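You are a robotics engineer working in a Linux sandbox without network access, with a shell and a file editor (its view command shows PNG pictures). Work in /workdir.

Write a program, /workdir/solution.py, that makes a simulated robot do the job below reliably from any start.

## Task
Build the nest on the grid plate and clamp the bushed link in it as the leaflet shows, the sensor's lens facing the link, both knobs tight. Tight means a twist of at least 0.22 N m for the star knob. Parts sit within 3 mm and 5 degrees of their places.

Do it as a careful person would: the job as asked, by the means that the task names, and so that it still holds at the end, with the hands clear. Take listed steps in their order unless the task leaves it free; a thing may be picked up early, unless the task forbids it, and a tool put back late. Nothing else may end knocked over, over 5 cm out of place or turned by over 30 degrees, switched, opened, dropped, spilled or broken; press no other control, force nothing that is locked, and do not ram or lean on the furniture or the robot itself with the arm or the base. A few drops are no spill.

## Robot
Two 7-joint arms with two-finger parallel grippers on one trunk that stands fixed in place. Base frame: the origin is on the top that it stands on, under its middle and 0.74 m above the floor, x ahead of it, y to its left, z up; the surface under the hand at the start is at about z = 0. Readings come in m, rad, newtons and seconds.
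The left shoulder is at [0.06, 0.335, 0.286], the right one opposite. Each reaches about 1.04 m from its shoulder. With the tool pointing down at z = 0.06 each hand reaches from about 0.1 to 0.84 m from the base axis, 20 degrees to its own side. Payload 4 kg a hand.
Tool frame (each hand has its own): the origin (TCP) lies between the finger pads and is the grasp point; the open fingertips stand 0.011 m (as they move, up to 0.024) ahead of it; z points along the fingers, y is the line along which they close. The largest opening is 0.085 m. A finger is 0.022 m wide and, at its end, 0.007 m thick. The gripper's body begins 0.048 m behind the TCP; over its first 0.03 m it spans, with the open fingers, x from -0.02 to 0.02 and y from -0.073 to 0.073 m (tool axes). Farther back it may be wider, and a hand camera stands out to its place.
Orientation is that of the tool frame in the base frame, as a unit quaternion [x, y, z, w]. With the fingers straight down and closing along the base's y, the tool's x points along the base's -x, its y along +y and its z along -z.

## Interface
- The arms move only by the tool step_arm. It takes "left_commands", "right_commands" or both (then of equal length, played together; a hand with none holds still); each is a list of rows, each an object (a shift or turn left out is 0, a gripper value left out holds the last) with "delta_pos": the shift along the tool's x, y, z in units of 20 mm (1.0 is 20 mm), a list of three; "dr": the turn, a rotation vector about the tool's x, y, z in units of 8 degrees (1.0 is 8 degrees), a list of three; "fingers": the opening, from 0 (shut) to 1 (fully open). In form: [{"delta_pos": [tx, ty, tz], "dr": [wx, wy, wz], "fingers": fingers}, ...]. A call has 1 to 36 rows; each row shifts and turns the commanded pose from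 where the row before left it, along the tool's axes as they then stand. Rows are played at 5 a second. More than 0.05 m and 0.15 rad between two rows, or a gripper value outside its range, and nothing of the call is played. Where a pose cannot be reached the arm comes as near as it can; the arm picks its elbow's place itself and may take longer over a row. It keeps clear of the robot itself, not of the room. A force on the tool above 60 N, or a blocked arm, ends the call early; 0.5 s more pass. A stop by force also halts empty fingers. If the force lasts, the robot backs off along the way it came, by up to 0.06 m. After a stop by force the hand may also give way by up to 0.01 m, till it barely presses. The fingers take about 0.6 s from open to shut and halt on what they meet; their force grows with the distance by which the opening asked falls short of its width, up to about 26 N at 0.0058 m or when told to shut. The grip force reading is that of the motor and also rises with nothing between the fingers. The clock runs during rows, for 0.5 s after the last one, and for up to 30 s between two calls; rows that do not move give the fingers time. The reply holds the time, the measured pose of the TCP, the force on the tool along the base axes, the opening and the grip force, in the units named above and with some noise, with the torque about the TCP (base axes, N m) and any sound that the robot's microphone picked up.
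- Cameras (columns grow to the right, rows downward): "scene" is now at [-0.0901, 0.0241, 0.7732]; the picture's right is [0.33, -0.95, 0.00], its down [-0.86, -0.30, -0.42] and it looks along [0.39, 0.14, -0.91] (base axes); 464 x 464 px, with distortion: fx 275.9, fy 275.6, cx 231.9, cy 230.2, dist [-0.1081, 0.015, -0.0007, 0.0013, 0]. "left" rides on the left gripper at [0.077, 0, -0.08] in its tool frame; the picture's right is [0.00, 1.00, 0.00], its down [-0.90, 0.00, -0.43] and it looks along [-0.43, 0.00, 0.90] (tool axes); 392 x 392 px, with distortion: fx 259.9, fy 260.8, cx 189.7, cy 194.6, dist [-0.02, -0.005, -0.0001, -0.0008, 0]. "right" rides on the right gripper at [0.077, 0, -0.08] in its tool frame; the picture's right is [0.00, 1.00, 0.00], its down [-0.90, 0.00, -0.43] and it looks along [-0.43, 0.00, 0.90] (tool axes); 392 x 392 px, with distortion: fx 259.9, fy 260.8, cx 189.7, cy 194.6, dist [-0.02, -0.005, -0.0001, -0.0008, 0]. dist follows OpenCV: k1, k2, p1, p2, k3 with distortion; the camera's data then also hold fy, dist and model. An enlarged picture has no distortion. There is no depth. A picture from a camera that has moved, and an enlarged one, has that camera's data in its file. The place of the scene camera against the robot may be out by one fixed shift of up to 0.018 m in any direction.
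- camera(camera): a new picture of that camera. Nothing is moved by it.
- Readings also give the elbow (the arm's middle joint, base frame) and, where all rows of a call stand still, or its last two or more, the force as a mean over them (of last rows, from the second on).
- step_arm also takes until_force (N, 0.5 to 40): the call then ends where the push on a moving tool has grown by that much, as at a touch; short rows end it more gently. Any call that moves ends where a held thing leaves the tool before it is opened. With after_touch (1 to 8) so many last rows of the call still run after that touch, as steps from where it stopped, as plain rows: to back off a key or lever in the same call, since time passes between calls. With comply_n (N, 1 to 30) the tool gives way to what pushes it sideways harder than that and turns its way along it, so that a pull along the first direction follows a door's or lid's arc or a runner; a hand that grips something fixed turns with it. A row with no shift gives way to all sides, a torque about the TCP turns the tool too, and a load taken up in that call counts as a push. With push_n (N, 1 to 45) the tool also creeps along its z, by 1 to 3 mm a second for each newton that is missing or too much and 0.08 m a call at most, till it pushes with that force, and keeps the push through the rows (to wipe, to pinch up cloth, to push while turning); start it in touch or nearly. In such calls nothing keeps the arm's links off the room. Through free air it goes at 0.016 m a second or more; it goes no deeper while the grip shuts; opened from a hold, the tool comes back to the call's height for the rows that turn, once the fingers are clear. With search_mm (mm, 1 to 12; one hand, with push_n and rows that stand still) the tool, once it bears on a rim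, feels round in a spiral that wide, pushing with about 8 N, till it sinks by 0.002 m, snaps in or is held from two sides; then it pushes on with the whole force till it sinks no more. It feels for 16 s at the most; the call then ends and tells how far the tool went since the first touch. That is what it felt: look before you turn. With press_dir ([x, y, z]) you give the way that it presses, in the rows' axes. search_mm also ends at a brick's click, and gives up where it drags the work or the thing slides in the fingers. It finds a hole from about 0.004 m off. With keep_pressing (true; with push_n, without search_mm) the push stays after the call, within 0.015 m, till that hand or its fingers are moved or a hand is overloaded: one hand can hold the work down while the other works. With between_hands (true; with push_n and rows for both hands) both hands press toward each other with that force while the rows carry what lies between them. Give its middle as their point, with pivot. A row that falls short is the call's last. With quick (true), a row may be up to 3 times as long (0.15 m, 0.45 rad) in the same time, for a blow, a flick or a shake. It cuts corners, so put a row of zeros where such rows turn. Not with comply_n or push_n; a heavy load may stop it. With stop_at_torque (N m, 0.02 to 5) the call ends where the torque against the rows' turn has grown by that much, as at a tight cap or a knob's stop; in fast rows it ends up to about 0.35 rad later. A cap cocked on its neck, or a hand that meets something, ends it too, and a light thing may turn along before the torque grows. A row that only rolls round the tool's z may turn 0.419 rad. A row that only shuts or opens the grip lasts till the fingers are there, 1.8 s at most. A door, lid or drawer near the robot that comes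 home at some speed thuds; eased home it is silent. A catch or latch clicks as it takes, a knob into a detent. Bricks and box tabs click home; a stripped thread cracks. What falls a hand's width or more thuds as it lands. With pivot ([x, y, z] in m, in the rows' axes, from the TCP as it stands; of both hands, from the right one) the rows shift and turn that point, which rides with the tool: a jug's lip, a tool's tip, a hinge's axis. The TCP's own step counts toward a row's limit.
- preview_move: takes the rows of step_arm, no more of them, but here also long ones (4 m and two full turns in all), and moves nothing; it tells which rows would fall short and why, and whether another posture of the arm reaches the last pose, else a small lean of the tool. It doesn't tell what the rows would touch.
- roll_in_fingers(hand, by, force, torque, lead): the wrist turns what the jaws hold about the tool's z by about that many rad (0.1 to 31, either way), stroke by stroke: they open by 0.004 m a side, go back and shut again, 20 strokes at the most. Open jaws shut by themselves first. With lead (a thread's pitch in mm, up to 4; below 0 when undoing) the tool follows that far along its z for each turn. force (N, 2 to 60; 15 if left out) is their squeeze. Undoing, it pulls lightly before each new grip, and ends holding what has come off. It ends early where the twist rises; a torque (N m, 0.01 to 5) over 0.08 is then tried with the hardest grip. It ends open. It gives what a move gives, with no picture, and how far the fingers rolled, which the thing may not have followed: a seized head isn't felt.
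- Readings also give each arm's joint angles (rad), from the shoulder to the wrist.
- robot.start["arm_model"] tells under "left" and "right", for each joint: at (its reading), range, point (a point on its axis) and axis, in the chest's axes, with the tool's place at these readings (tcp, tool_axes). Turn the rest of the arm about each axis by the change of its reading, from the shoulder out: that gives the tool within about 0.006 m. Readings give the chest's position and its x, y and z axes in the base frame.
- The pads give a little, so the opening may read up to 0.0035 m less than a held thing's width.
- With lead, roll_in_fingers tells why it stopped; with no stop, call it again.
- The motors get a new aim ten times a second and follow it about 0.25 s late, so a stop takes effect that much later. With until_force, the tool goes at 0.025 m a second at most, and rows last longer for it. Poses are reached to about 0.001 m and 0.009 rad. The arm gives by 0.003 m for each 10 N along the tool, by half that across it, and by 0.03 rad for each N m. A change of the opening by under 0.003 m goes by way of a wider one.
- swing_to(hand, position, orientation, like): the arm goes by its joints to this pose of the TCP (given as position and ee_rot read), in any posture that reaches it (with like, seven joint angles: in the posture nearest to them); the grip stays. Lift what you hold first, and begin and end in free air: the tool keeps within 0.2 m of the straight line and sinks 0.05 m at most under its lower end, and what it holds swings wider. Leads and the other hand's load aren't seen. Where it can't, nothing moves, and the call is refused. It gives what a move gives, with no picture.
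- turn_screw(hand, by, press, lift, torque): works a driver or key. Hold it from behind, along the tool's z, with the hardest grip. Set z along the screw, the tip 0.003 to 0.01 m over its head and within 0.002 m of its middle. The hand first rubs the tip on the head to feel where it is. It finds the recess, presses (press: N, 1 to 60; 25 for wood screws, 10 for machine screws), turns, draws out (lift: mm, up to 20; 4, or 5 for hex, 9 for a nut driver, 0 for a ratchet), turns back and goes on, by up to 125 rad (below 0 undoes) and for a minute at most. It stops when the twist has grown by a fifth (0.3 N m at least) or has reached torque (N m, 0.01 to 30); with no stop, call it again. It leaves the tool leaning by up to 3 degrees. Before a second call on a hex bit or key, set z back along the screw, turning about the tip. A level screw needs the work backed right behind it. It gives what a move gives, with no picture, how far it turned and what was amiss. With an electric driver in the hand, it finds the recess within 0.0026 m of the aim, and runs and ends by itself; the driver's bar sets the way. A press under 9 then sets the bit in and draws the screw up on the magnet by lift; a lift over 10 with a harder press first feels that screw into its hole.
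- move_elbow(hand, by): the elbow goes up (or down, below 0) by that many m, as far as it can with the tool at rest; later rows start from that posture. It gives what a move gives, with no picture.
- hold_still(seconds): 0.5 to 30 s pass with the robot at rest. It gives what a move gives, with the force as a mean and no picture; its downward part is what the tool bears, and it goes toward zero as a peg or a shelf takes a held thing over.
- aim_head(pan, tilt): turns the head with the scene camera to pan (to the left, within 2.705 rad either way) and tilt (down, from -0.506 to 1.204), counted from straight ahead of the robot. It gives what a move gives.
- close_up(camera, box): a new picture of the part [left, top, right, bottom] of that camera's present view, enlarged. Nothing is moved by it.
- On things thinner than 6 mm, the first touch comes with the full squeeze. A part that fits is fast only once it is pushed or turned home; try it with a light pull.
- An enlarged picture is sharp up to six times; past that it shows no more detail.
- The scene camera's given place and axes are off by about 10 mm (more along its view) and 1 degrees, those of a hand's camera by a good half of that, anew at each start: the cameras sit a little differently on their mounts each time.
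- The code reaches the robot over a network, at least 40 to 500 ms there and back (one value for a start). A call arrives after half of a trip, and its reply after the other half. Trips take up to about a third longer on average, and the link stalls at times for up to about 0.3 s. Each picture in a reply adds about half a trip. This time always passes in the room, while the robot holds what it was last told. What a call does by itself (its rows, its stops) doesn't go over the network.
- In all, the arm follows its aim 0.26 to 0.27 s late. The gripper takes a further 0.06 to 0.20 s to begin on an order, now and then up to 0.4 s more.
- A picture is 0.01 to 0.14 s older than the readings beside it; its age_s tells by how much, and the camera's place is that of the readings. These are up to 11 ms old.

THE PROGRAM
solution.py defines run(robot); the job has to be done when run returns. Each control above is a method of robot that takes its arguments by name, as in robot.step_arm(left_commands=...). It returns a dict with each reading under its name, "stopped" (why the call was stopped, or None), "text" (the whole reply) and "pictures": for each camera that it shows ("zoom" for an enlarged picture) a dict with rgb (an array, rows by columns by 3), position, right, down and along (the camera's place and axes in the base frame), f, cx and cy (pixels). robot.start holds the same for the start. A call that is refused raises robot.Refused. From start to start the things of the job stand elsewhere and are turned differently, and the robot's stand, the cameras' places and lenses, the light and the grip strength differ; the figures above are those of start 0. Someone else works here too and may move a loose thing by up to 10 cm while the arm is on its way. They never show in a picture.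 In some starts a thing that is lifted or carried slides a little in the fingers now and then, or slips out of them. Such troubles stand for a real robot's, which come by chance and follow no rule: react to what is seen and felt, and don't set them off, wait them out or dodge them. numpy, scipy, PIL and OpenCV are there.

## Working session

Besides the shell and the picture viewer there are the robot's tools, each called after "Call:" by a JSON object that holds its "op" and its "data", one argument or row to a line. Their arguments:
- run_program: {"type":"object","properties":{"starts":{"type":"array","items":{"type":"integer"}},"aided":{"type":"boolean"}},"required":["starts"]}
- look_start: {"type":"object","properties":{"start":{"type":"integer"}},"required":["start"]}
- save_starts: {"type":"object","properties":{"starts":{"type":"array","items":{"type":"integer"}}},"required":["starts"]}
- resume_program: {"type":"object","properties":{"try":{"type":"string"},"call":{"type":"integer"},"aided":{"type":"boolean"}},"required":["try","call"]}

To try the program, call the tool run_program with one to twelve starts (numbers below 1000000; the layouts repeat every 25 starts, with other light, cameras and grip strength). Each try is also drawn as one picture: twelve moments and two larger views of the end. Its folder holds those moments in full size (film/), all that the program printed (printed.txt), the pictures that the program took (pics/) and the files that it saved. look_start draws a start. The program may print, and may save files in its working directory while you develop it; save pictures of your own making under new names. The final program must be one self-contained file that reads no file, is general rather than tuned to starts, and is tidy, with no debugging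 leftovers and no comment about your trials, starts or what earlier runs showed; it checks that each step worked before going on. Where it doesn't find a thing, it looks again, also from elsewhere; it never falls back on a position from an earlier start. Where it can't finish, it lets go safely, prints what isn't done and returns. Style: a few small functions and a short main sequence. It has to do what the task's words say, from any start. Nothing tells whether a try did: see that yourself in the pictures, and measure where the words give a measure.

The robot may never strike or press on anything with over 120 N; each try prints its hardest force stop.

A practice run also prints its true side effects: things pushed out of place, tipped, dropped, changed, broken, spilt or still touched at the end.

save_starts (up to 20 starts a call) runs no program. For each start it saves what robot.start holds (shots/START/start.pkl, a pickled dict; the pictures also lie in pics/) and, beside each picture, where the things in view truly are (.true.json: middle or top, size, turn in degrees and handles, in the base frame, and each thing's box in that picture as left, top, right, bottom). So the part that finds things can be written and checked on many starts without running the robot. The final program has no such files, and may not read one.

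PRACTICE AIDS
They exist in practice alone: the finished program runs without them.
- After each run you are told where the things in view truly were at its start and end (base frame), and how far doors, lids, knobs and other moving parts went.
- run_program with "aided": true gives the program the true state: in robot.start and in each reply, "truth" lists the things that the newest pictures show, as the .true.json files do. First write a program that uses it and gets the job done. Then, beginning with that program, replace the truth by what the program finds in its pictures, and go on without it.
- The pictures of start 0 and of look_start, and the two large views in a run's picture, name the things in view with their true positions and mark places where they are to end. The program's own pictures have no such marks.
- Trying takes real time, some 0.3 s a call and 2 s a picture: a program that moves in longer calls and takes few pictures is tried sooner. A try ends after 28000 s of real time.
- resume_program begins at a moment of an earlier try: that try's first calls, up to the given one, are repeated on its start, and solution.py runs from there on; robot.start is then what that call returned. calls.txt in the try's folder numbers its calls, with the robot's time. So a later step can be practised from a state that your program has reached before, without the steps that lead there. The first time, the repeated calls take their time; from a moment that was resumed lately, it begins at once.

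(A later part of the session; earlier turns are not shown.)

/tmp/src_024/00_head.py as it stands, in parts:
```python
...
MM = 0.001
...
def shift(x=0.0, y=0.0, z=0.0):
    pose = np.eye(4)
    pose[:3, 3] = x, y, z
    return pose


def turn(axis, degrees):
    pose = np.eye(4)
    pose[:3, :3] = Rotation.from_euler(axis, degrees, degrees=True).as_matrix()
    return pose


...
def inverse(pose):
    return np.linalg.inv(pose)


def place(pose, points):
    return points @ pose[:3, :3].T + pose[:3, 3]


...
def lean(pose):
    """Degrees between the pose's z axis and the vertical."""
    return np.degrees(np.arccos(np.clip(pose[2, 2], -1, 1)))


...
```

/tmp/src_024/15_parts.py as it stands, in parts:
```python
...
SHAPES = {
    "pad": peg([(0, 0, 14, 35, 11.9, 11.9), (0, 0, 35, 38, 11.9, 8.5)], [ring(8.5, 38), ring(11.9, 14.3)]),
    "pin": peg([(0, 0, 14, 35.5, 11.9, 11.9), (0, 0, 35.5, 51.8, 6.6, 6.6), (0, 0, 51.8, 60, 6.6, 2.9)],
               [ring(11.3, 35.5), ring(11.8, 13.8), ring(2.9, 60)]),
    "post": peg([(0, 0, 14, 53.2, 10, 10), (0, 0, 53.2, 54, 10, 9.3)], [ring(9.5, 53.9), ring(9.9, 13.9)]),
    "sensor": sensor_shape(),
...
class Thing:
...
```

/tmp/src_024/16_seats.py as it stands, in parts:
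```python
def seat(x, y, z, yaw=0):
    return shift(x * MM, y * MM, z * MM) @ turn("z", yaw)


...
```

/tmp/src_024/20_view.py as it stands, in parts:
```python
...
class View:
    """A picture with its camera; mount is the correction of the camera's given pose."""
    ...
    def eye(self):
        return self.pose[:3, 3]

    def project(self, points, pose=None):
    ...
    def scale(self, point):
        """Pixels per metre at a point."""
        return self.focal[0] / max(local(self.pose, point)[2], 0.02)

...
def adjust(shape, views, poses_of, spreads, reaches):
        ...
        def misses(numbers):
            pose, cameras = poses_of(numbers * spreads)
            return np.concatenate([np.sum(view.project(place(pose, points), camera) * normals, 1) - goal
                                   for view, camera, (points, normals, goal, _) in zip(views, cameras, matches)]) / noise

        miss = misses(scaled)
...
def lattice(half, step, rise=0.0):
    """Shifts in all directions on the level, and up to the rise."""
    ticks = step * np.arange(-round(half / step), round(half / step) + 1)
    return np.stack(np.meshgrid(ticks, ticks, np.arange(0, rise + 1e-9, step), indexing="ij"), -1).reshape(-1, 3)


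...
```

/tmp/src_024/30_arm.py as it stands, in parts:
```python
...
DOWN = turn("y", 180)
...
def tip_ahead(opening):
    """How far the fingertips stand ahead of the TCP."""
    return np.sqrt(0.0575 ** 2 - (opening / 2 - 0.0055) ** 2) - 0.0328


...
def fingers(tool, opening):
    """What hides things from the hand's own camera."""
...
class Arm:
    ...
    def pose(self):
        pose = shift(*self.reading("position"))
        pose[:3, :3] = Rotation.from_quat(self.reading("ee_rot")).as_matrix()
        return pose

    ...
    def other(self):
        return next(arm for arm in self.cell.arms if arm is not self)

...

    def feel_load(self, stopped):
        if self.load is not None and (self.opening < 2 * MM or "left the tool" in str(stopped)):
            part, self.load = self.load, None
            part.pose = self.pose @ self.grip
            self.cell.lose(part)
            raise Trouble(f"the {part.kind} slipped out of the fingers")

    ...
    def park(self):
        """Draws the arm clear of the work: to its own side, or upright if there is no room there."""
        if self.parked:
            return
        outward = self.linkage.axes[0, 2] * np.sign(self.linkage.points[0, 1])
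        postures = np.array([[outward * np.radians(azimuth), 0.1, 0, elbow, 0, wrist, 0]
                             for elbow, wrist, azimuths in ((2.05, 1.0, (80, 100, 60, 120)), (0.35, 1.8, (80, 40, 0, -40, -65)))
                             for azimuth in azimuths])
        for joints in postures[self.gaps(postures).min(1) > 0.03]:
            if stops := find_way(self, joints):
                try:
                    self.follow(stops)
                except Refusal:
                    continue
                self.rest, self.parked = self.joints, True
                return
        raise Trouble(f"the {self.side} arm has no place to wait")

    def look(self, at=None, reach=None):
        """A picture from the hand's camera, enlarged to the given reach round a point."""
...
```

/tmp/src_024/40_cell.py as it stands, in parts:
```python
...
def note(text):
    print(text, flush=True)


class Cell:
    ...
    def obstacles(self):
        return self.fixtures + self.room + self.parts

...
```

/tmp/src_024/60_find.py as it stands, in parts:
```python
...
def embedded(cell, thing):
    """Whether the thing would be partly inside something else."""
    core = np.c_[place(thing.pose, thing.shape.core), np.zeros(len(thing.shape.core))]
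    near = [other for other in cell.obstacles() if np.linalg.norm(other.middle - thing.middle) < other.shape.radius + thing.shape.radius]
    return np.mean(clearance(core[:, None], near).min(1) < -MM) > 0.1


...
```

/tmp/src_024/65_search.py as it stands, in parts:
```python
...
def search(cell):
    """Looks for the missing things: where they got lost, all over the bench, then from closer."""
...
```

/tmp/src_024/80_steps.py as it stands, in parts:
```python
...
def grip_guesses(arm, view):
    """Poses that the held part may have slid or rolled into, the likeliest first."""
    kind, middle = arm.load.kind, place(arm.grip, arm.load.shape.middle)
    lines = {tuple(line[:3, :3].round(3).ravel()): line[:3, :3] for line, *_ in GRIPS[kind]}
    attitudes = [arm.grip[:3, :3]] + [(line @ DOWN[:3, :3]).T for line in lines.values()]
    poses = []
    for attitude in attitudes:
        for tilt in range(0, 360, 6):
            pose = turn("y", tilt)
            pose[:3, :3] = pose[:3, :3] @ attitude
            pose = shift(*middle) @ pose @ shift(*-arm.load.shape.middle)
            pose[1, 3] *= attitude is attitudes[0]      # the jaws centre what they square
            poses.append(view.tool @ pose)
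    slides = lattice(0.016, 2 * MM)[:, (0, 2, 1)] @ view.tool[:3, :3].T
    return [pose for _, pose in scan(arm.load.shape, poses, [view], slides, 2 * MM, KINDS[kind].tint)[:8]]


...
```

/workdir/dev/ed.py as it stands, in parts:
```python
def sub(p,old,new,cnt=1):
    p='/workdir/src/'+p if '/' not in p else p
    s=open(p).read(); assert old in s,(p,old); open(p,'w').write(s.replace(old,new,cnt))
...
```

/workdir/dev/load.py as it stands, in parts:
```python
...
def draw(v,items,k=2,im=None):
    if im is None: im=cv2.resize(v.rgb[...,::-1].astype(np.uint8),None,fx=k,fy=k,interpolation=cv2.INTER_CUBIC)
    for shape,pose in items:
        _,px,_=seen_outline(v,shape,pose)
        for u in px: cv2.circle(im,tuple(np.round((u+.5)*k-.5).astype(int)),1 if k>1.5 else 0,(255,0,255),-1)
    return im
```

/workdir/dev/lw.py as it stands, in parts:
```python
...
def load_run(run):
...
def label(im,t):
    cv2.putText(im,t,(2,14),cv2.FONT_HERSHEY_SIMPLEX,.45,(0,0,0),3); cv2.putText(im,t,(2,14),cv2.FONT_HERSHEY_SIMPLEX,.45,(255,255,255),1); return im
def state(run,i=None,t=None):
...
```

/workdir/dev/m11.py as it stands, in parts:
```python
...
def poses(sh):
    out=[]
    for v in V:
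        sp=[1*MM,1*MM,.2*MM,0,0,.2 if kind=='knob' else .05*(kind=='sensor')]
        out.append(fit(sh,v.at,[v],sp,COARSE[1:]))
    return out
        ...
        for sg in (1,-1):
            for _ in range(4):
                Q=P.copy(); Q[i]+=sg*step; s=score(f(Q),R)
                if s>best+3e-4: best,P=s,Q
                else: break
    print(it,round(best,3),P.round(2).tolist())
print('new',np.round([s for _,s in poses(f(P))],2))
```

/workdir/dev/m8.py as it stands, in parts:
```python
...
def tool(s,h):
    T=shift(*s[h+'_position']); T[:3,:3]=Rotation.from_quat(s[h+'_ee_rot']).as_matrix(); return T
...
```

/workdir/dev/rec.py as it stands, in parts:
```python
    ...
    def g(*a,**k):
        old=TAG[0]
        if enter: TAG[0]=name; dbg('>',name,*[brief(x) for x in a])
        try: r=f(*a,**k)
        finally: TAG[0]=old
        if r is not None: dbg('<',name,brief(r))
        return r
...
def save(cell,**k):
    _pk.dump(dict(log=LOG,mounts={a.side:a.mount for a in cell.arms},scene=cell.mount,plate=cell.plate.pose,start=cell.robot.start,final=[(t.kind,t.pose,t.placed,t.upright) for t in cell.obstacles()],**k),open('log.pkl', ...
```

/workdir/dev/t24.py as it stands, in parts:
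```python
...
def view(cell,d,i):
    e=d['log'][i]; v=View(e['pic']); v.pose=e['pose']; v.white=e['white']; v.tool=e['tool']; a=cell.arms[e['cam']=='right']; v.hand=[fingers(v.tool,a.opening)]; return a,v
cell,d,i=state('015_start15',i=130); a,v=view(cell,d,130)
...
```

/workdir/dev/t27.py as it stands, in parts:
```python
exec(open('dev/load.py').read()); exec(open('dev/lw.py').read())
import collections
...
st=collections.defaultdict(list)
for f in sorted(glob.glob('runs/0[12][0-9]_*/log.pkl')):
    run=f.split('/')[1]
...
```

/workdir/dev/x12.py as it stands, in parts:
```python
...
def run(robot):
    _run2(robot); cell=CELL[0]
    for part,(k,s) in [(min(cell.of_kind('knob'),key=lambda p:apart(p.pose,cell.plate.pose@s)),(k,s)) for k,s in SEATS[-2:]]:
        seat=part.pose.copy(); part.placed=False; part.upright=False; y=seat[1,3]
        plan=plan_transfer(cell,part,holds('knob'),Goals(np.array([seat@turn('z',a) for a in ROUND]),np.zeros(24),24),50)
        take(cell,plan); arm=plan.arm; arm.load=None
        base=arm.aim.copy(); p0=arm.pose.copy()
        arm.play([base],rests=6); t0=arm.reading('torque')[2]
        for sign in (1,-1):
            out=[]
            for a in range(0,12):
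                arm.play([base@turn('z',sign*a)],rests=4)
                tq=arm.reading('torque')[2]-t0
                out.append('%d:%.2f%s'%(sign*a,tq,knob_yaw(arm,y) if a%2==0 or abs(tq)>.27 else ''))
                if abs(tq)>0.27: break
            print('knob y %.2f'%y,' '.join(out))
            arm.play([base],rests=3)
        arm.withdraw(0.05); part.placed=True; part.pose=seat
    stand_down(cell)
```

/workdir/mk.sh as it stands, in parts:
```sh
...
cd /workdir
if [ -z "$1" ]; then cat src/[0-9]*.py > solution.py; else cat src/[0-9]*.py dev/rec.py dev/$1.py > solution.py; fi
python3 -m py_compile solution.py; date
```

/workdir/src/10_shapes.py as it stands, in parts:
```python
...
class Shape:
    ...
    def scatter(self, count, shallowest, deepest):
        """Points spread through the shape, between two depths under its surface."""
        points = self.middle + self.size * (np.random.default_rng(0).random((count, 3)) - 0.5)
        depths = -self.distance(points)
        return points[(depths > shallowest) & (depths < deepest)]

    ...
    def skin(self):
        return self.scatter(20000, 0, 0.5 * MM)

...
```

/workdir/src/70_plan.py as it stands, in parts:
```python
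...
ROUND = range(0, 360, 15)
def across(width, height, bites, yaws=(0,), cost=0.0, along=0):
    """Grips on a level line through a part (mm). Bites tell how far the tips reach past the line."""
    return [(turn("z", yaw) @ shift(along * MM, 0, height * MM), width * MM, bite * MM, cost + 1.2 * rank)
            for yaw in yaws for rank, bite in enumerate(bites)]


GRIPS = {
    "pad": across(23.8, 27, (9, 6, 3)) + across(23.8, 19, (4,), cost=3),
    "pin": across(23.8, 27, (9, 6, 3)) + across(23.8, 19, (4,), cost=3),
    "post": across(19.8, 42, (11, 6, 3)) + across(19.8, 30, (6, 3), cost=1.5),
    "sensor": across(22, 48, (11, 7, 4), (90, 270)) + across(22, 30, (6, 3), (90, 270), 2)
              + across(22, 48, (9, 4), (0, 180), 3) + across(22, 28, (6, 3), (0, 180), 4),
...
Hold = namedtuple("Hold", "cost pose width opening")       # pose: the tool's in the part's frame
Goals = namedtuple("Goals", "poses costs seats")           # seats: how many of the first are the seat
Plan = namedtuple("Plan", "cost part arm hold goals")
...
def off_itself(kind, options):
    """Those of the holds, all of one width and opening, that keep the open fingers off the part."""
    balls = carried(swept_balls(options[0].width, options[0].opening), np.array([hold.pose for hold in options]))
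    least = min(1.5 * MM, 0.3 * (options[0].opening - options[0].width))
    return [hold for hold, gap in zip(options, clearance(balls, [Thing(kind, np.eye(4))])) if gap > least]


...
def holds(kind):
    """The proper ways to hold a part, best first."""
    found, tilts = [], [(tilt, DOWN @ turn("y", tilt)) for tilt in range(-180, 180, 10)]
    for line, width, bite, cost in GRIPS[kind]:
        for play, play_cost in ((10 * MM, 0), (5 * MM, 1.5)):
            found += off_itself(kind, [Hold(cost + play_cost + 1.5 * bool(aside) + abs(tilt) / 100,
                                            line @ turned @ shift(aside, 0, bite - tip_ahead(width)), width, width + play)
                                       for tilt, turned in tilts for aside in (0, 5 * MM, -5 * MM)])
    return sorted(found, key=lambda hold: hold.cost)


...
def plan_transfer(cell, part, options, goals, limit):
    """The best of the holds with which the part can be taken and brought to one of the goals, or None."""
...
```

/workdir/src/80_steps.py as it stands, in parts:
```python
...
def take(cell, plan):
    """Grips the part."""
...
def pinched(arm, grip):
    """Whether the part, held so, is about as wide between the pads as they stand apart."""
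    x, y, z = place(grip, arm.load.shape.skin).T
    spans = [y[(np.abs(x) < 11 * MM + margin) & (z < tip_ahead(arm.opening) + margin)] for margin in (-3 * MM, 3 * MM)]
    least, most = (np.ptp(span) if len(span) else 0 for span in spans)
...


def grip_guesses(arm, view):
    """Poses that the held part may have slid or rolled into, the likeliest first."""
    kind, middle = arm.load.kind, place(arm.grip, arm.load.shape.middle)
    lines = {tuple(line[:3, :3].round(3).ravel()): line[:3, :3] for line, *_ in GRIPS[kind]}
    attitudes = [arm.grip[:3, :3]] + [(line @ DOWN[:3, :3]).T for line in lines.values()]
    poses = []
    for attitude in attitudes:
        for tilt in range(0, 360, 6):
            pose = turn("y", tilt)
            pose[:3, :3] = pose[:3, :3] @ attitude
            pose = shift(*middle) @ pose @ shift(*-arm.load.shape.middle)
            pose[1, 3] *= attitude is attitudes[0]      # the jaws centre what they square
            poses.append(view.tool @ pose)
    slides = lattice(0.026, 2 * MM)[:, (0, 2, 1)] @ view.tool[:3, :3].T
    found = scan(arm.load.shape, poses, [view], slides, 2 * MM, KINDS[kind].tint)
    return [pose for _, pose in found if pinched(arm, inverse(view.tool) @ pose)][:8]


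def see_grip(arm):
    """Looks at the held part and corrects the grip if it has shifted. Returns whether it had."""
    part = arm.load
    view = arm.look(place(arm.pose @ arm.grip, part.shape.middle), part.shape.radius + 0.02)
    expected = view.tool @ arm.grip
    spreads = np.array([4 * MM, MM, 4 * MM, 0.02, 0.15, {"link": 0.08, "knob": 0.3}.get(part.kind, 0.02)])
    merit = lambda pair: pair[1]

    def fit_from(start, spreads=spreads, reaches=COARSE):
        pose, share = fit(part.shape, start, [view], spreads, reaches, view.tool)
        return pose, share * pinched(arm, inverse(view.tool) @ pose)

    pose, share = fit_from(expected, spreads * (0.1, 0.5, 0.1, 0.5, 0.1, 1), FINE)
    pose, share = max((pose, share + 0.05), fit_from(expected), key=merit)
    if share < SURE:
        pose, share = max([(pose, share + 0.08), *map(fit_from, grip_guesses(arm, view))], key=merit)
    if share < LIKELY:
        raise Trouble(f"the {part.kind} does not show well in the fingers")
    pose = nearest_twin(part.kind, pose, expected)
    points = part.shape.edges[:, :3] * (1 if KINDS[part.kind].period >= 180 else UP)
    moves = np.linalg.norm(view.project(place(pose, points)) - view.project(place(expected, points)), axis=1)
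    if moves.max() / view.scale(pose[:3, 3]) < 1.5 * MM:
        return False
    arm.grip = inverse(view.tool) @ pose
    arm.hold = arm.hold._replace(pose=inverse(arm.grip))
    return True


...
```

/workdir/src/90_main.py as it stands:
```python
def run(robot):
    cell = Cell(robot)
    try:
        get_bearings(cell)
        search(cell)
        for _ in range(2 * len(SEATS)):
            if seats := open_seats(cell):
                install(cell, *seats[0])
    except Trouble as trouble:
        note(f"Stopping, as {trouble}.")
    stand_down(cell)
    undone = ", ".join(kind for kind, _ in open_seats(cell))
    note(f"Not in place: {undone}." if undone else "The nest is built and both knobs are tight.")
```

```bash
cd /workdir; python3 - <<'E'
exec(open('/workdir/dev/ed.py').read())
sub('src/10_shapes.py','return self.scatter(20000, 0, 0.5 * MM)','return self.scatter(max(20000, int(self.size.prod() / (1.5 * MM) ** 3)), 0, 0.5 * MM)')
E
cat > dev/t28.py <<'E'
import sys,re
exec(open('dev/load.py').read()); exec(open('dev/lw.py').read())
new=see_grip
old={}; exec(re.search(r'def grip_guesses.*?(?=# -----)',open('/tmp/src_024/80_steps.py').read(),re.S).group(0).replace('grip_guesses','gg_old').replace('def see_grip','def sg_old'))
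runs=[f.split('/')[1] for f in sorted(glob.glob('runs/0[12][0-9]_*/log.pkl'))]
runs=[r for r in runs if int(r[:3])>=15 and r[:3] not in('018','019','021','025')][int(sys.argv[1])::int(sys.argv[2])]
ims=[]
for run in runs:
    txt=open(f'runs/{run}/debug.txt').read()
    idx=set(int(m)-1 for m in re.findall(r'(\d+) < see_grip True',txt))|set(int(m)-1 for m in re.findall(r'(\d+) NOTE .*show well',txt))
    if not idx: continue
    d,V=load_run(run)
    for i in sorted(idx):
        v=V[i]; e=v.e
        if e['tag']!='see_grip': continue
        cell=d['cell']; cell.readings.update(e['rd']); arm=cell.arms[e['cam']=='right']; k,g=e['grips'][e['cam']]
        res=[]
        for fn in (sg_old,new):
            arm.load=Thing(k,np.eye(4)); arm.grip=g.copy(); arm.hold=Hold(0,inverse(g),0,0); arm.look=lambda *a:v; v.things=[]
            t=time.time()
            try: r=fn(arm)
            except Trouble: r='fail'
            res.append((r,arm.grip.copy(),time.time()-t))
        m=SHAPES[k].middle; f=lambda r:'%s %s tilt %.0f %.1fs'%(r[0],np.round((place(r[1],m)-place(g,m))/MM,1),lean(inverse(g)@r[1]),r[2])
        diff=res[0][0]!=res[1][0] or np.abs(place(res[0][1],m)-place(res[1][1],m)).max()>MM or lean(inverse(res[0][1])@res[1][1])>3
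        print('DIFF' if diff else 'same',run,i,k,f(res[0]),'|',f(res[1]),flush=True)
        if diff:
            for r in res: cv2.imwrite(f'/tmp/sg_{run}_{i}_{int(r is res[1])}.png',label(cv2.resize(draw(v,[(SHAPES[k],v.tool@r[1])],2),(300,300),interpolation=cv2.INTER_AREA),f'{run} {i} {r[0]}'))
E
rm -f /tmp/sg_*.png; nproc; for i in 0 1 2 3; do OMP_NUM_THREADS=1 python3 dev/t28.py $i 4 > /tmp/t28_$i.txt 2>&1 & done; wait; cat /tmp/t28_*.txt | sort | cut -c1-150
```

```text
2
Still running in the background as job /tmp/bash_jobs.1000/14b9fe698f77 (pid 11210).
```

```bash
cd /workdir; ps aux | grep t28 | head; cat /tmp/t28_*.txt | sort | cut -c1-150; free -m
```

```text
agent    11283  0.0  0.0   4320  2652 ?        S    06:43   0:00 grep t28
DIFF 015_start13 105 strap True [-9.7  2.6  8.1] tilt 27 1.6s | True [-8.5  2.7 13.1] tilt 30 1.2s
DIFF 015_start5 58 pin True [-0.1  1.  -0.3] tilt 2 0.1s | True [-6.1 -0.5 24.3] tilt 136 1.8s
same 015_start13 99 strap True [ 0.  -2.1  0.4] tilt 2 2.7s | True [ 0.  -2.1  0.4] tilt 2 861.0s
same 015_start15 108 strap True [0.  0.  1.7] tilt 0 0.2s | True [0.  0.  1.7] tilt 0 0.1s
same 015_start17 113 post True [-0.5  0.4  3. ] tilt 1 0.1s | True [-0.5  0.4  3. ] tilt 1 0.2s
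same 015_start17 95 pad True [1.1 0.3 1.1] tilt 1 0.4s | True [1.1 0.3 1.1] tilt 1 0.4s
same 016_start9 48 pad True [0.7 0.3 0.7] tilt 1 0.1s | True [0.7 0.3 0.7] tilt 1 0.1s
same 016_start9 63 pin True [-1.   0.5  1.6] tilt 1 0.2s | True [-1.   0.5  1.6] tilt 1 0.3s
same 016_start9 78 sensor True [-1.1  0.3  2.2] tilt 0 0.1s | True [-1.1  0.3  2.2] tilt 0 0.1s
same 017_start24 52 pad True [ 0.7 -0.1  2.1] tilt 1 0.2s | True [ 0.7 -0.1  2.1] tilt 1 0.3s
same 017_start24 69 pin True [-0.7  0.1  3. ] tilt 1 0.1s | True [-0.7  0.1  3. ] tilt 1 0.1s
same 020_start46 90 pad True [0.5 0.  3.5] tilt 4 0.2s | True [0.5 0.  3.5] tilt 4 0.2s
same 023_start34 91 link True [-0.3  0.3  0.3] tilt 0 0.2s | True [-0.3  0.3  0.3] tilt 0 604.5s
               total        used        free      shared  buff/cache   available
Mem:            3987        2989        1028          13         186         998
Swap:              0           0           0
```

```bash
cd /workdir; kill 11216 11217; sleep 1; python3 - <<'E'
s=open('dev/t28.py').read()
s=s.replace("    d,V=load_run(run)\n","    cell,d,_=state(run,i=0)\n").replace("v=V[i]; e=v.e","e=d['log'][i]; v=View(e['pic']); v.pose=e['pose']; v.white=e['white']; v.tool=e['tool']")
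s=s.replace("cell=d['cell']; cell.readings.update(e['rd']); arm=cell.arms[e['cam']=='right']; k,g=e['grips'][e['cam']]","cell.readings.update(e['rd']); arm=cell.arms[e['cam']=='right']; k,g=e['grips'][e['cam']]; v.hand=[fingers(v.tool,arm.opening)]")
s+="\n    del cell,d,arm; import gc; gc.collect()\n"
open('dev/t28.py','w').write(s)
E
rm -f /tmp/sg_*.png; OMP_NUM_THREADS=1 timeout 500 python3 dev/t28.py 0 1 > /tmp/t28_0.txt 2>&1; grep -c same /tmp/t28_0.txt; grep -v same /tmp/t28_0.txt | cut -c1-150; python3 - <<'E'
import glob
from PIL import Image
f=sorted(glob.glob('/tmp/sg_*.png')); W=Image.new('RGB',(1200,300*((len(f)+3)//4)))
for i,x in enumerate(f): W.paste(Image.open(x),(i%4*300,i//4*300))
W.save('/workdir/v/sg.png')
E
```

```text
33
DIFF 015_start13 105 strap True [-9.7  2.6  8.1] tilt 27 0.9s | True [-8.5  2.7 13.1] tilt 30 0.8s
DIFF 015_start5 58 pin True [-0.1  1.  -0.3] tilt 2 0.1s | True [-6.1 -0.5 24.3] tilt 136 1.4s
DIFF 026_start5 61 pin True [ 2.   0.9 -1.4] tilt 3 0.1s | fail [0. 0. 0.] tilt 0 1.5s
DIFF 026_start5 62 pin True [ 4.5 -1.   6.8] tilt 160 1.4s | True [-2.  -0.4 28.1] tilt 4 1.3sbash: kill: (11216) - No such process
```

View /workdir/v/sg.png

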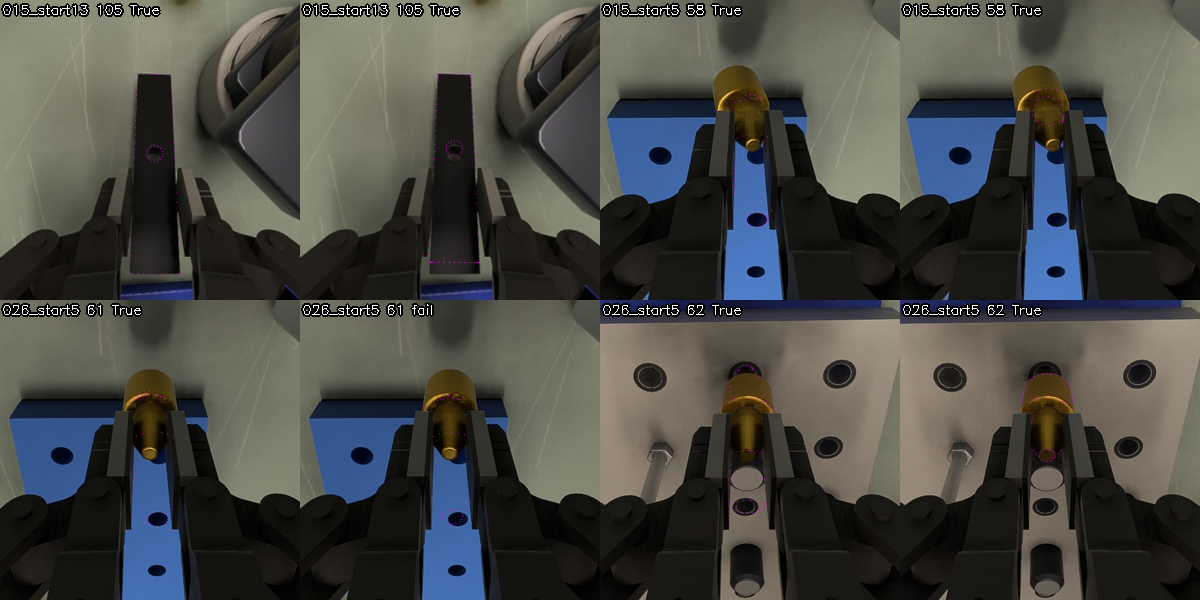

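```bash
cd /workdir; python3 - <<'E'
exec(open('/workdir/dev/ed.py').read())
sub('src/80_steps.py','lattice(0.026, 2 * MM)','lattice(0.016, 2 * MM)')
sub('src/80_steps.py','''def grip_guesses(arm, view):''','''def feel_grip(arm):
    """If the opening no longer fits the grip, takes the part to have slid down to where it does."""
    down = -arm.pose[2, :3] * (1, 0, 1)
    if not pinched(arm, arm.grip):
        grips = [shift(*drop * down) @ arm.grip for drop in np.arange(0, 0.06, 2 * MM)]
        if grips := [grip for grip in grips if pinched(arm, grip)]:
            arm.correct_grip(grips[len(grips) // 2])


def grip_guesses(arm, view):''')
sub('src/80_steps.py','''    part = arm.load
    view = arm.look(place(arm.pose @ arm.grip''','''    part, before = arm.load, arm.grip
    feel_grip(arm)
    view = arm.look(place(arm.pose @ arm.grip''')
sub('src/80_steps.py','''    if moves.max() / view.scale(pose[:3, 3]) < 1.5 * MM:
        return False
    arm.grip = inverse(view.tool) @ pose
    arm.hold = arm.hold._replace(pose=inverse(arm.grip))
    return True
''','''    if moves.max() / view.scale(pose[:3, 3]) > 1.5 * MM:
        arm.correct_grip(inverse(view.tool) @ pose)
    return arm.grip is not before
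''')
sub('src/30_arm.py','''    def feel_load(self, stopped):''','''    def correct_grip(self, grip):
        self.grip, self.hold = grip, self.hold._replace(pose=inverse(grip))

    def feel_load(self, stopped):''')
E
rm -f /tmp/sg_*.png; OMP_NUM_THREADS=1 timeout 500 python3 dev/t28.py 0 1 > /tmp/t28_0.txt 2>&1; grep -c same /tmp/t28_0.txt; grep -v same /tmp/t28_0.txt | cut -c1-150; cat > /tmp/m.py <<'E'
import glob
from PIL import Image
f=sorted(glob.glob('/tmp/sg_*.png')); W=Image.new('RGB',(1200,300*((len(f)+3)//4)))
for i,x in enumerate(f): W.paste(Image.open(x),(i%4*300,i//4*300))
W.save('/workdir/v/sg.png')
E
python3 /tmp/m.py
```

```text
34
DIFF 015_start5 58 pin True [-0.1  1.  -0.3] tilt 2 0.1s | True [-3.4  0.1 23.3] tilt 19 1.1s
DIFF 026_start5 61 pin True [ 2.   0.9 -1.4] tilt 3 0.1s | True [ 0.1  0.  28. ] tilt 0 0.1s
DIFF 026_start5 62 pin True [ 4.5 -1.   6.8] tilt 160 1.3s | True [-2.9 -0.2 29.6] tilt 3 1.3s
```

View /workdir/v/sg.png

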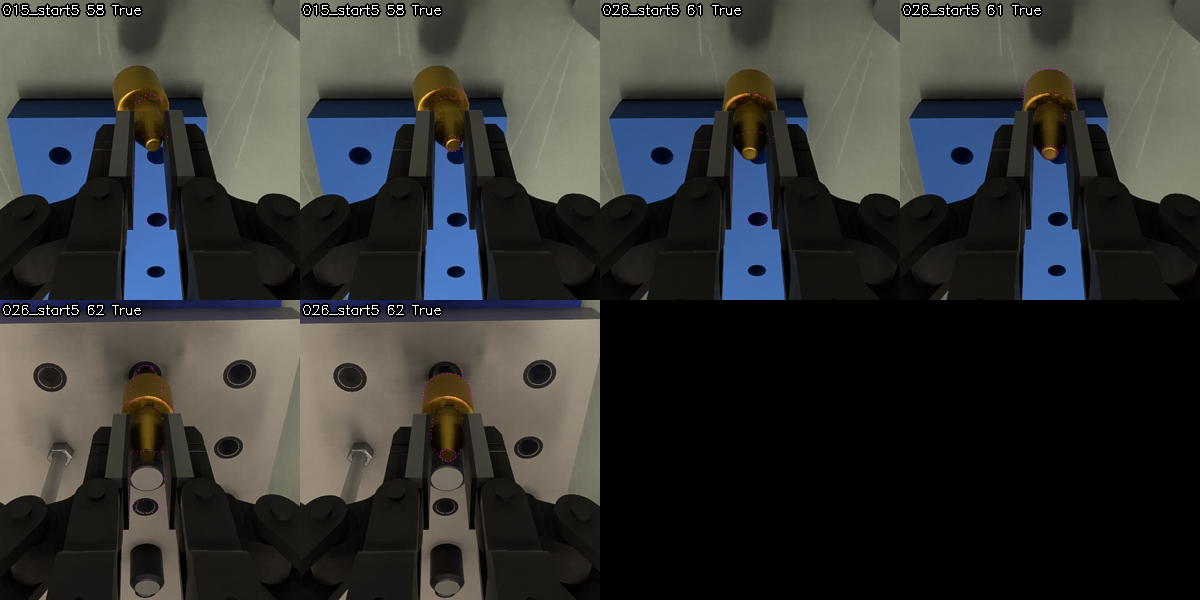

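```bash
cd /workdir; awk 'length>120{print FILENAME":"FNR": "$0}' src/*.py
```

```text
src/20_view.py:80:         ground = cv2.resize(cv2.medianBlur(small, 2 * int(np.clip(reach * 64 / len(self.rgb), 3, 24)) + 1), self.rgb.shape[:2])
src/20_view.py:163:                                    for view, camera, (points, normals, goal, _) in zip(views, cameras, matches)]) / noise
src/30_arm.py:372:                              for elbow, wrist, azimuths in ((2.05, 1.0, (80, 100, 60, 120)), (0.35, 1.8, (80, 40, 0, -40, -65)))
src/60_find.py:146:     near = [other for other in cell.obstacles() if np.linalg.norm(other.middle - thing.middle) < other.shape.radius + thing.shape.radius]
src/60_find.py:172:         best += found[:3] if upright else [pose for pose in found if not embedded(cell, Thing(kind, pose))][:6 * len(views)]
src/65_search.py:46:     spots = target + distance * np.array([(0, 0, 0.05), (0.1, 0, 0.05), (-0.1, 0, 0.05), (0, 0.1, 0.05), (0, -0.1, 0.05)])
src/70_plan.py:22:     "strap": across(24, 7, (4.5, 3), (90,)) + across(24, 7, (4.5,), (90,), 3, 25) + across(24, 7, (4.5,), (90,), 3, -25),
src/70_plan.py:54:                                             line @ turned @ shift(aside, 0, bite - tip_ahead(width)), width, width + play)
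src/70_plan.py:77:             found += off_itself(part.kind, [Hold(cost, tips @ shift(0, (low + high) / 2, -tip_ahead(width)), width, width + play)])
src/70_plan.py:144:                     limit, best = cost, Plan(cost, part, arm, hold._replace(pose=spins[starts.argmin()] @ hold.pose), goals)
src/70_plan.py:169:     ways = np.array([turn("z", np.degrees(np.arctan2(pose[1, 2], pose[0, 2]))) @ turn("y", 45) @ DOWN for pose in poses])
src/70_plan.py:206:     loose = sorted((part for part in cell.parts if part.kind in GRIPS and not part.placed), key=lambda part: not part.upright)
```

```bash
cd /workdir; python3 - <<'E'
exec(open('/workdir/dev/ed.py').read())
sub('src/20_view.py','''        ground = cv2.resize(cv2.medianBlur(small, 2 * int(np.clip(reach * 64 / len(self.rgb), 3, 24)) + 1), self.rgb.shape[:2])
''','''        window = 2 * int(np.clip(reach * 64 / len(self.rgb), 3, 24)) + 1
        ground = cv2.resize(cv2.medianBlur(small, window), self.rgb.shape[:2])
''')
sub('src/20_view.py','''            return np.concatenate([np.sum(view.project(place(pose, points), camera) * normals, 1) - goal
                                   for view, camera, (points, normals, goal, _) in zip(views, cameras, matches)]) / noise
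''','''            offsets = [np.sum(view.project(place(pose, points), camera) * normals, 1) - goal
                       for view, camera, (points, normals, goal, _) in zip(views, cameras, matches)]
            return np.concatenate(offsets) / noise
''')
sub('src/30_arm.py','''        postures = np.array([[outward * np.radians(azimuth), 0.1, 0, elbow, 0, wrist, 0]
                             for elbow, wrist, azimuths in ((2.05, 1.0, (80, 100, 60, 120)), (0.35, 1.8, (80, 40, 0, -40, -65)))
                             for azimuth in azimuths])
''','''        folded, upright = (2.05, 1.0, (80, 100, 60, 120)), (0.35, 1.8, (80, 40, 0, -40, -65))
        postures = np.array([[outward * np.radians(azimuth), 0.1, 0, elbow, 0, wrist, 0]
                             for elbow, wrist, azimuths in (folded, upright) for azimuth in azimuths])
''')
sub('src/60_find.py','''    near = [other for other in cell.obstacles() if np.linalg.norm(other.middle - thing.middle) < other.shape.radius + thing.shape.radius]
''','''    near = [other for other in cell.obstacles()
            if np.linalg.norm(other.middle - thing.middle) < other.shape.radius + thing.shape.radius]
''')
sub('src/60_find.py','''        best += found[:3] if upright else [pose for pose in found if not embedded(cell, Thing(kind, pose))][:6 * len(views)]
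''','''        found = [pose for pose in found if upright or not embedded(cell, Thing(kind, pose))]
        best += found[:3 if upright else 6 * len(views)]
''')
sub('src/65_search.py','''    spots = target + distance * np.array([(0, 0, 0.05), (0.1, 0, 0.05), (-0.1, 0, 0.05), (0, 0.1, 0.05), (0, -0.1, 0.05)])
''','''    spots = target + 0.1 * distance * np.array([(x, y, 0.5) for x, y in ((0, 0), (1, 0), (-1, 0), (0, 1), (0, -1))])
''')
sub('src/70_plan.py','''    "strap": across(24, 7, (4.5, 3), (90,)) + across(24, 7, (4.5,), (90,), 3, 25) + across(24, 7, (4.5,), (90,), 3, -25),
''','''    "strap": across(24, 7, (4.5, 3), (90,))
             + across(24, 7, (4.5,), (90,), 3, 25) + across(24, 7, (4.5,), (90,), 3, -25),
''')
sub('src/70_plan.py','''            found += off_itself(kind, [Hold(cost + play_cost + 1.5 * bool(aside) + abs(tilt) / 100,
                                            line @ turned @ shift(aside, 0, bite - tip_ahead(width)), width, width + play)
                                       for tilt, turned in tilts for aside in (0, 5 * MM, -5 * MM)])
''','''            options = [Hold(cost + play_cost + 1.5 * bool(aside) + abs(tilt) / 100,
                            line @ turned @ shift(aside, 0, bite - tip_ahead(width)), width, width + play)
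                       for tilt, turned in tilts for aside in (0, 5 * MM, -5 * MM)]
            found += off_itself(kind, options)
''')
sub('src/70_plan.py','''            found += off_itself(part.kind, [Hold(cost, tips @ shift(0, (low + high) / 2, -tip_ahead(width)), width, width + play)])
''','''            pose = tips @ shift(0, (low + high) / 2, -tip_ahead(width))
            found += off_itself(part.kind, [Hold(cost, pose, width, width + play)])
''')
sub('src/70_plan.py','''                    limit, best = cost, Plan(cost, part, arm, hold._replace(pose=spins[starts.argmin()] @ hold.pose), goals)
''','''                    spun = hold._replace(pose=spins[starts.argmin()] @ hold.pose)
                    limit, best = cost, Plan(cost, part, arm, spun, goals)
''')
sub('src/70_plan.py','''    ways = np.array([turn("z", np.degrees(np.arctan2(pose[1, 2], pose[0, 2]))) @ turn("y", 45) @ DOWN for pose in poses])
''','''    bearings = np.degrees(np.arctan2(poses[:, 1, 2], poses[:, 0, 2]))
    ways = np.array([turn("z", bearing) @ turn("y", 45) @ DOWN for bearing in bearings])
''')
sub('src/70_plan.py','''    loose = sorted((part for part in cell.parts if part.kind in GRIPS and not part.placed), key=lambda part: not part.upright)
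''','''    loose = [part for part in cell.parts if part.kind in GRIPS and not part.placed]
    loose.sort(key=lambda part: not part.upright)
''')
sub('src/90_main.py','''    except Trouble as trouble:
        note(f"Stopping, as {trouble}.")''','''    except Exception as error:      # whatever went wrong, the hands must let go safely
        note(f"Stopping: {error}.")''')
# two blank lines before every section heading
import glob,re
files=sorted(glob.glob('src/[0-9]*.py'))
for f in files:
    s=open(f).read().strip('\n')
    s=re.sub(r'\n+(# -{20,})',r'\n\n\n\1',s)
    open(f,'w').write(('' if f==files[0] else '\n\n')+s+'\n')
s=open('dev/x12.py').read()
s=s.replace('''        plan=plan_transfer(cell,part,holds('knob'),Goals(np.array([seat@turn('z',a) for a in ROUND]),np.zeros(24),24),50)
        take(cell,plan); arm=plan.arm; arm.load=None
''','''        for _ in range(4):
            plan=plan_transfer(cell,part,holds('knob'),Goals(np.array([seat@turn('z',a) for a in ROUND]),np.zeros(24),24),50)
            try: take(cell,plan); break
            except Trouble as t: print(t)
        arm=plan.arm; arm.load=None
''')
open('dev/x12.py','w').write(s)
E
awk 'length>120{print FILENAME":"FNR": "$0}' src/*.py; ./mk.sh x12; tail -22 dev/x12.py
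```

```text
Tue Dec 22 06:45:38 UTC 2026
def run(robot):
    _run2(robot); cell=CELL[0]
    for part,(k,s) in [(min(cell.of_kind('knob'),key=lambda p:apart(p.pose,cell.plate.pose@s)),(k,s)) for k,s in SEATS[-2:]]:
        seat=part.pose.copy(); part.placed=False; part.upright=False; y=seat[1,3]
        for _ in range(4):
            plan=plan_transfer(cell,part,holds('knob'),Goals(np.array([seat@turn('z',a) for a in ROUND]),np.zeros(24),24),50)
            try: take(cell,plan); break
            except Trouble as t: print(t)
        arm=plan.arm; arm.load=None
        base=arm.aim.copy(); p0=arm.pose.copy()
        arm.play([base],rests=6); t0=arm.reading('torque')[2]
        for sign in (1,-1):
            out=[]
            for a in range(0,12):
                arm.play([base@turn('z',sign*a)],rests=4)
                tq=arm.reading('torque')[2]-t0
                out.append('%d:%.2f%s'%(sign*a,tq,knob_yaw(arm,y) if a%2==0 or abs(tq)>.27 else ''))
                if abs(tq)>0.27: break
            print('knob y %.2f'%y,' '.join(out))
            arm.play([base],rests=3)
        arm.withdraw(0.05); part.placed=True; part.pose=seat
    stand_down(cell)
```

Call:
{"op": "run_program", "data": {
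  "starts": [5,20,44],
  "aided": true
}}

```text
start 5: the program ran to its end; ended at 1469 s after 592 calls; force stops 0; side effects: none; picture: runs/027_start5/film.png
truly, at the start (base frame, m): rest pad middle [0.419, 0.577, 0.019], turned -169.0 degrees; rest pad middle [0.504, 0.447, 0.019], turned -82.0 degrees; part sensor middle [0.19, 0.347, 0.03], turned -79.0 degrees; locating pin middle [0.297, 0.58, 0.03], turned -172.0 degrees; heel post middle [0.37, 0.613, 0.027], turned 103.0 degrees; heel post middle [0.436, 0.414, 0.027], turned -100.0 degrees; alloy link middle [0.233, -0.262, 0.017], turned 89.0 degrees; orange bush middle [0.111, 0.199, 0.018], turned -84.0 degrees; clamp strap middle [0.311, -0.138, 0.006], turned 2.0 degrees; thick washer middle [0.372, 0.424, 0.011], turned -81.0 degrees; clamp strap middle [0.417, 0.257, 0.006], turned -1.0 degrees; thick washer middle [0.381, 0.365, 0.011], turned -81.0 degrees; star knob middle [0.484, -0.162, 0.011], turned 123.0 degrees; star knob middle [0.358, -0.296, 0.011], turned 172.0 degrees; leaflet middle [0.564, 0.15, 0.133], turned -90.0 degrees; washer stand middle [0.376, 0.395, 0.006], turned -81.0 degrees
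truly, at the end (base frame, m): part sensor middle [0.305, 0.25, 0.048], turned -90.0 degrees; locating pin middle [0.255, 0.05, 0.048], turned 8.0 degrees; locating pin middle [0.254, 0.25, 0.048], turned 20.0 degrees; alloy link middle [0.235, 0.151, 0.073], turned -90.0 degrees; orange bush middle [0.254, 0.151, 0.081], turned -99.0 degrees; clamp strap middle [0.305, 0.2, 0.078], turned 90.0 degrees; thick washer middle [0.305, 0.1, 0.087], turned -112.0 degrees; clamp strap middle [0.305, 0.099, 0.078], turned -90.0 degrees; star knob middle [0.305, 0.2, 0.101], turned 164.0 degrees; star knob middle [0.305, 0.1, 0.101], turned -70.0 degrees; blue parts board middle [0.275, 0.445, 0.011], turned -90.0 degrees; washer stand middle [0.376, 0.395, 0.006], turned -81.0 degrees
977 Another go at the knob: the knob slipped out of the fingers
979 Trying another viewpoint: the left arm was held up: stopped (left hand): the held thing left the tool; the commanded pose is now the measured one
1340 The nest is built and both knobs are tight.
t 1340.2 real 1805 calls 503
knob y 0.20 0:-0.16[(159.0, 0.101)] 1:0.05 2:0.06[(159.0, 0.101)] 3:0.08 4:0.24[(159.0, 0.101)] 5:0.22 6:0.23[(157.0, 0.101)] 7:0.22 8:0.33[(155.0, 0.101)]
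knob y 0.20 0:-0.11[(162.0, 0.101)] -1:-0.11 -2:-0.14[(165.0, 0.101)] -3:-0.18 -4:-0.15[(167.0, 0.101)] -5:-0.09 -6:-0.08[(168.0, 0.101)] -7:-0.09 -8:-0.09[(171.0, 0.101)] -9:-0.10 -10:-0.12[(173.0, 0.101)] -11:-0.13
the knob needs another grip
knob y 0.10 0:0.00[(-65.0, 0.101)] 1:0.19 2:0.15[(-67.0, 0.101)] 3:0.18 4:0.31[(-69.0, 0.101)]
knob y 0.10 0:0.00[(-69.0, 0.101)] -1:-0.04 -2:-0.02[(-69.0, 0.101)] -3:-0.11 -4:-0.20[(-69.0, 0.101)] -5:-0.25 -6:-0.19[(-67.0, 0.101)] -7:-0.32[(-66.0, 0.101)]

start 20: the program ran to its end; ended at 1289 s after 510 calls; force stops 0; side effects: none; picture: runs/027_start20/film.png
truly, at the start (base frame, m): rest pad middle [0.478, 0.336, 0.019], turned 130.0 degrees; rest pad middle [0.153, 0.312, 0.019], turned 10.0 degrees; rest pad middle [0.502, 0.467, 0.019], turned 146.0 degrees; locating pin middle [0.517, 0.555, 0.03], turned -131.0 degrees; locating pin middle [0.177, 0.255, 0.03], turned 153.0 degrees; heel post middle [0.52, 0.602, 0.027], turned 54.0 degrees; heel post middle [0.471, 0.243, 0.027], turned 103.0 degrees; alloy link middle [0.181, -0.161, 0.017], turned -22.0 degrees; clamp strap middle [0.403, -0.088, 0.006], turned -4.0 degrees; thick washer middle [0.43, 0.579, 0.011], turned -64.0 degrees; clamp strap middle [0.548, -0.146, 0.006], turned -172.0 degrees; thick washer middle [0.457, 0.525, 0.011], turned -64.0 degrees; star knob middle [0.476, 0.006, 0.011], turned -172.0 degrees; star knob middle [0.466, -0.127, 0.011], turned 175.0 degrees; washer stand middle [0.443, 0.552, 0.006], turned -64.0 degrees; blue parts board middle [0.325, 0.495, 0.011], turned -90.0 degrees
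truly, at the end (base frame, m): rest pad middle [0.305, 0.25, 0.037], turned 55.0 degrees; part sensor middle [0.355, 0.3, 0.048], turned -90.0 degrees; locating pin middle [0.305, 0.1, 0.048], turned 79.0 degrees; heel post middle [0.405, 0.15, 0.045], turned -6.0 degrees; heel post middle [0.405, 0.25, 0.045], turned 88.0 degrees; alloy link middle [0.285, 0.2, 0.073], turned -90.0 degrees; orange bush middle [0.306, 0.2, 0.081], turned 84.0 degrees; clamp strap middle [0.354, 0.25, 0.078], turned -90.0 degrees; thick washer middle [0.355, 0.151, 0.087], turned -78.0 degrees; clamp strap middle [0.356, 0.15, 0.078], turned -90.0 degrees; thick washer middle [0.355, 0.25, 0.087], turned -139.0 degrees; star knob middle [0.355, 0.15, 0.101], turned -159.0 degrees; star knob middle [0.355, 0.25, 0.101], turned 164.0 degrees; blue parts board middle [0.325, 0.495, 0.011], turned -90.0 degrees; type block middle [0.335, -0.85, 0.01], turned -90.0 degrees; washer stand middle [0.443, 0.552, 0.006], turned -64.0 degrees
1165 The nest is built and both knobs are tight.
t 1164.7 real 1512 calls 420
knob y 0.25 0:0.00[(172.0, 0.101)] 1:0.09 2:0.24[(171.0, 0.101)] 3:0.18 4:0.24[(169.0, 0.101)] 5:0.27 6:0.18[(168.0, 0.101)] 7:0.28[(168.0, 0.101)]
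knob y 0.25 0:0.00[(168.0, 0.101)] -1:-0.10 -2:-0.09[(168.0, 0.101)] -3:-0.07 -4:0.01[(168.0, 0.101)] -5:-0.40[(168.0, 0.101)]
the knob needs another grip
knob y 0.15 0:0.03[(-177.0, 0.101)] 1:0.20 2:0.25[(-177.0, 0.101)] 3:0.15 4:0.17[(-178.0, 0.101)] 5:0.20 6:0.15[(-179.0, 0.101)] 7:0.17 8:0.12[(-179.0, 0.101)] 9:0.18 10:0.07[(-179.0, 0.101)] 11:0.16
knob y 0.15 0:-0.11[(-169.0, 0.101)] -1:-0.09 -2:-0.13[(-166.0, 0.101)] -3:-0.07 -4:-0.09[(-164.0, 0.101)] -5:-0.08 -6:-0.14[(-163.0, 0.101)] -7:-0.09 -8:-0.13[(-161.0, 0.101)] -9:-0.10 -10:-0.14[(-158.0, 0.101)] -11:-0.09

start 44: the program ran to its end; ended at 1319 s after 523 calls; force stops 0; side effects: none; picture: runs/027_start44/film.png
truly, at the start (base frame, m): rest pad middle [0.304, 0.356, 0.019], turned 21.0 degrees; rest pad middle [0.198, 0.252, 0.019], turned -107.0 degrees; rest pad middle [0.564, 0.588, 0.019], turned -129.0 degrees; part sensor middle [0.572, 0.417, 0.03], turned -73.0 degrees; locating pin middle [0.521, 0.419, 0.03], turned 173.0 degrees; locating pin middle [0.163, 0.169, 0.03], turned -36.0 degrees; alloy link middle [0.225, -0.058, 0.017], turned -72.0 degrees; orange bush middle [0.443, 0.657, 0.018], turned -49.0 degrees; clamp strap middle [0.376, -0.112, 0.006], turned 161.0 degrees; thick washer middle [0.467, 0.445, 0.011], turned -89.0 degrees; clamp strap middle [0.472, 0.014, 0.006], turned 25.0 degrees; thick washer middle [0.468, 0.385, 0.011], turned -89.0 degrees; star knob middle [0.545, -0.225, 0.011], turned -65.0 degrees; star knob middle [0.494, -0.084, 0.011], turned -3.0 degrees; leaflet middle [0.626, 0.161, 0.133], turned -90.0 degrees; blue parts board middle [0.325, 0.495, 0.011], turned -90.0 degrees
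truly, at the end (base frame, m): rest pad middle [0.305, 0.25, 0.037], turned -137.0 degrees; part sensor middle [0.355, 0.3, 0.048], turned -90.0 degrees; locating pin middle [0.305, 0.1, 0.048], turned -21.0 degrees; heel post middle [0.405, 0.25, 0.045], turned 88.0 degrees; alloy link middle [0.286, 0.2, 0.073], turned -90.0 degrees; orange bush middle [0.305, 0.2, 0.081], turned -108.0 degrees; clamp strap middle [0.355, 0.15, 0.078], turned -90.0 degrees; thick washer middle [0.355, 0.25, 0.087], turned -179.0 degrees; clamp strap middle [0.356, 0.25, 0.078], turned 90.0 degrees; thick washer middle [0.355, 0.15, 0.087], turned -114.0 degrees; star knob middle [0.355, 0.15, 0.101], turned -87.0 degrees; star knob middle [0.355, 0.25, 0.101], turned 29.0 degrees; blue parts board middle [0.325, 0.495, 0.011], turned -90.0 degrees
1212 The nest is built and both knobs are tight.
t 1212.0 real 1591 calls 447
knob y 0.25 0:-0.06[(38.0, 0.101)] 1:0.17 2:0.00[(36.0, 0.101)] 3:0.19 4:0.23[(34.0, 0.101)] 5:0.16 6:0.27[(32.0, 0.101)] 7:0.22 8:0.37[(30.0, 0.101)]
knob y 0.25 0:0.16[(30.0, 0.101)] -1:-0.09 -2:-0.12[(30.0, 0.101)] -3:-0.13 -4:-0.37[(31.0, 0.101)]
the knob needs another grip
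knob y 0.15 0:0.04[(-89.0, 0.101)] 1:0.25 2:0.28[(-90.0, 0.101)]
knob y 0.15 0:-0.03[(-89.0, 0.101)] -1:-0.16 -2:-0.19[(-87.0, 0.101)] -3:-0.08 -4:-0.02[(-85.0, 0.101)] -5:-0.03 -6:-0.17[(-83.0, 0.101)] -7:-0.14 -8:-0.09[(-81.0, 0.101)] -9:-0.10 -10:-0.09[(-79.0, 0.101)] -11:-0.09
```

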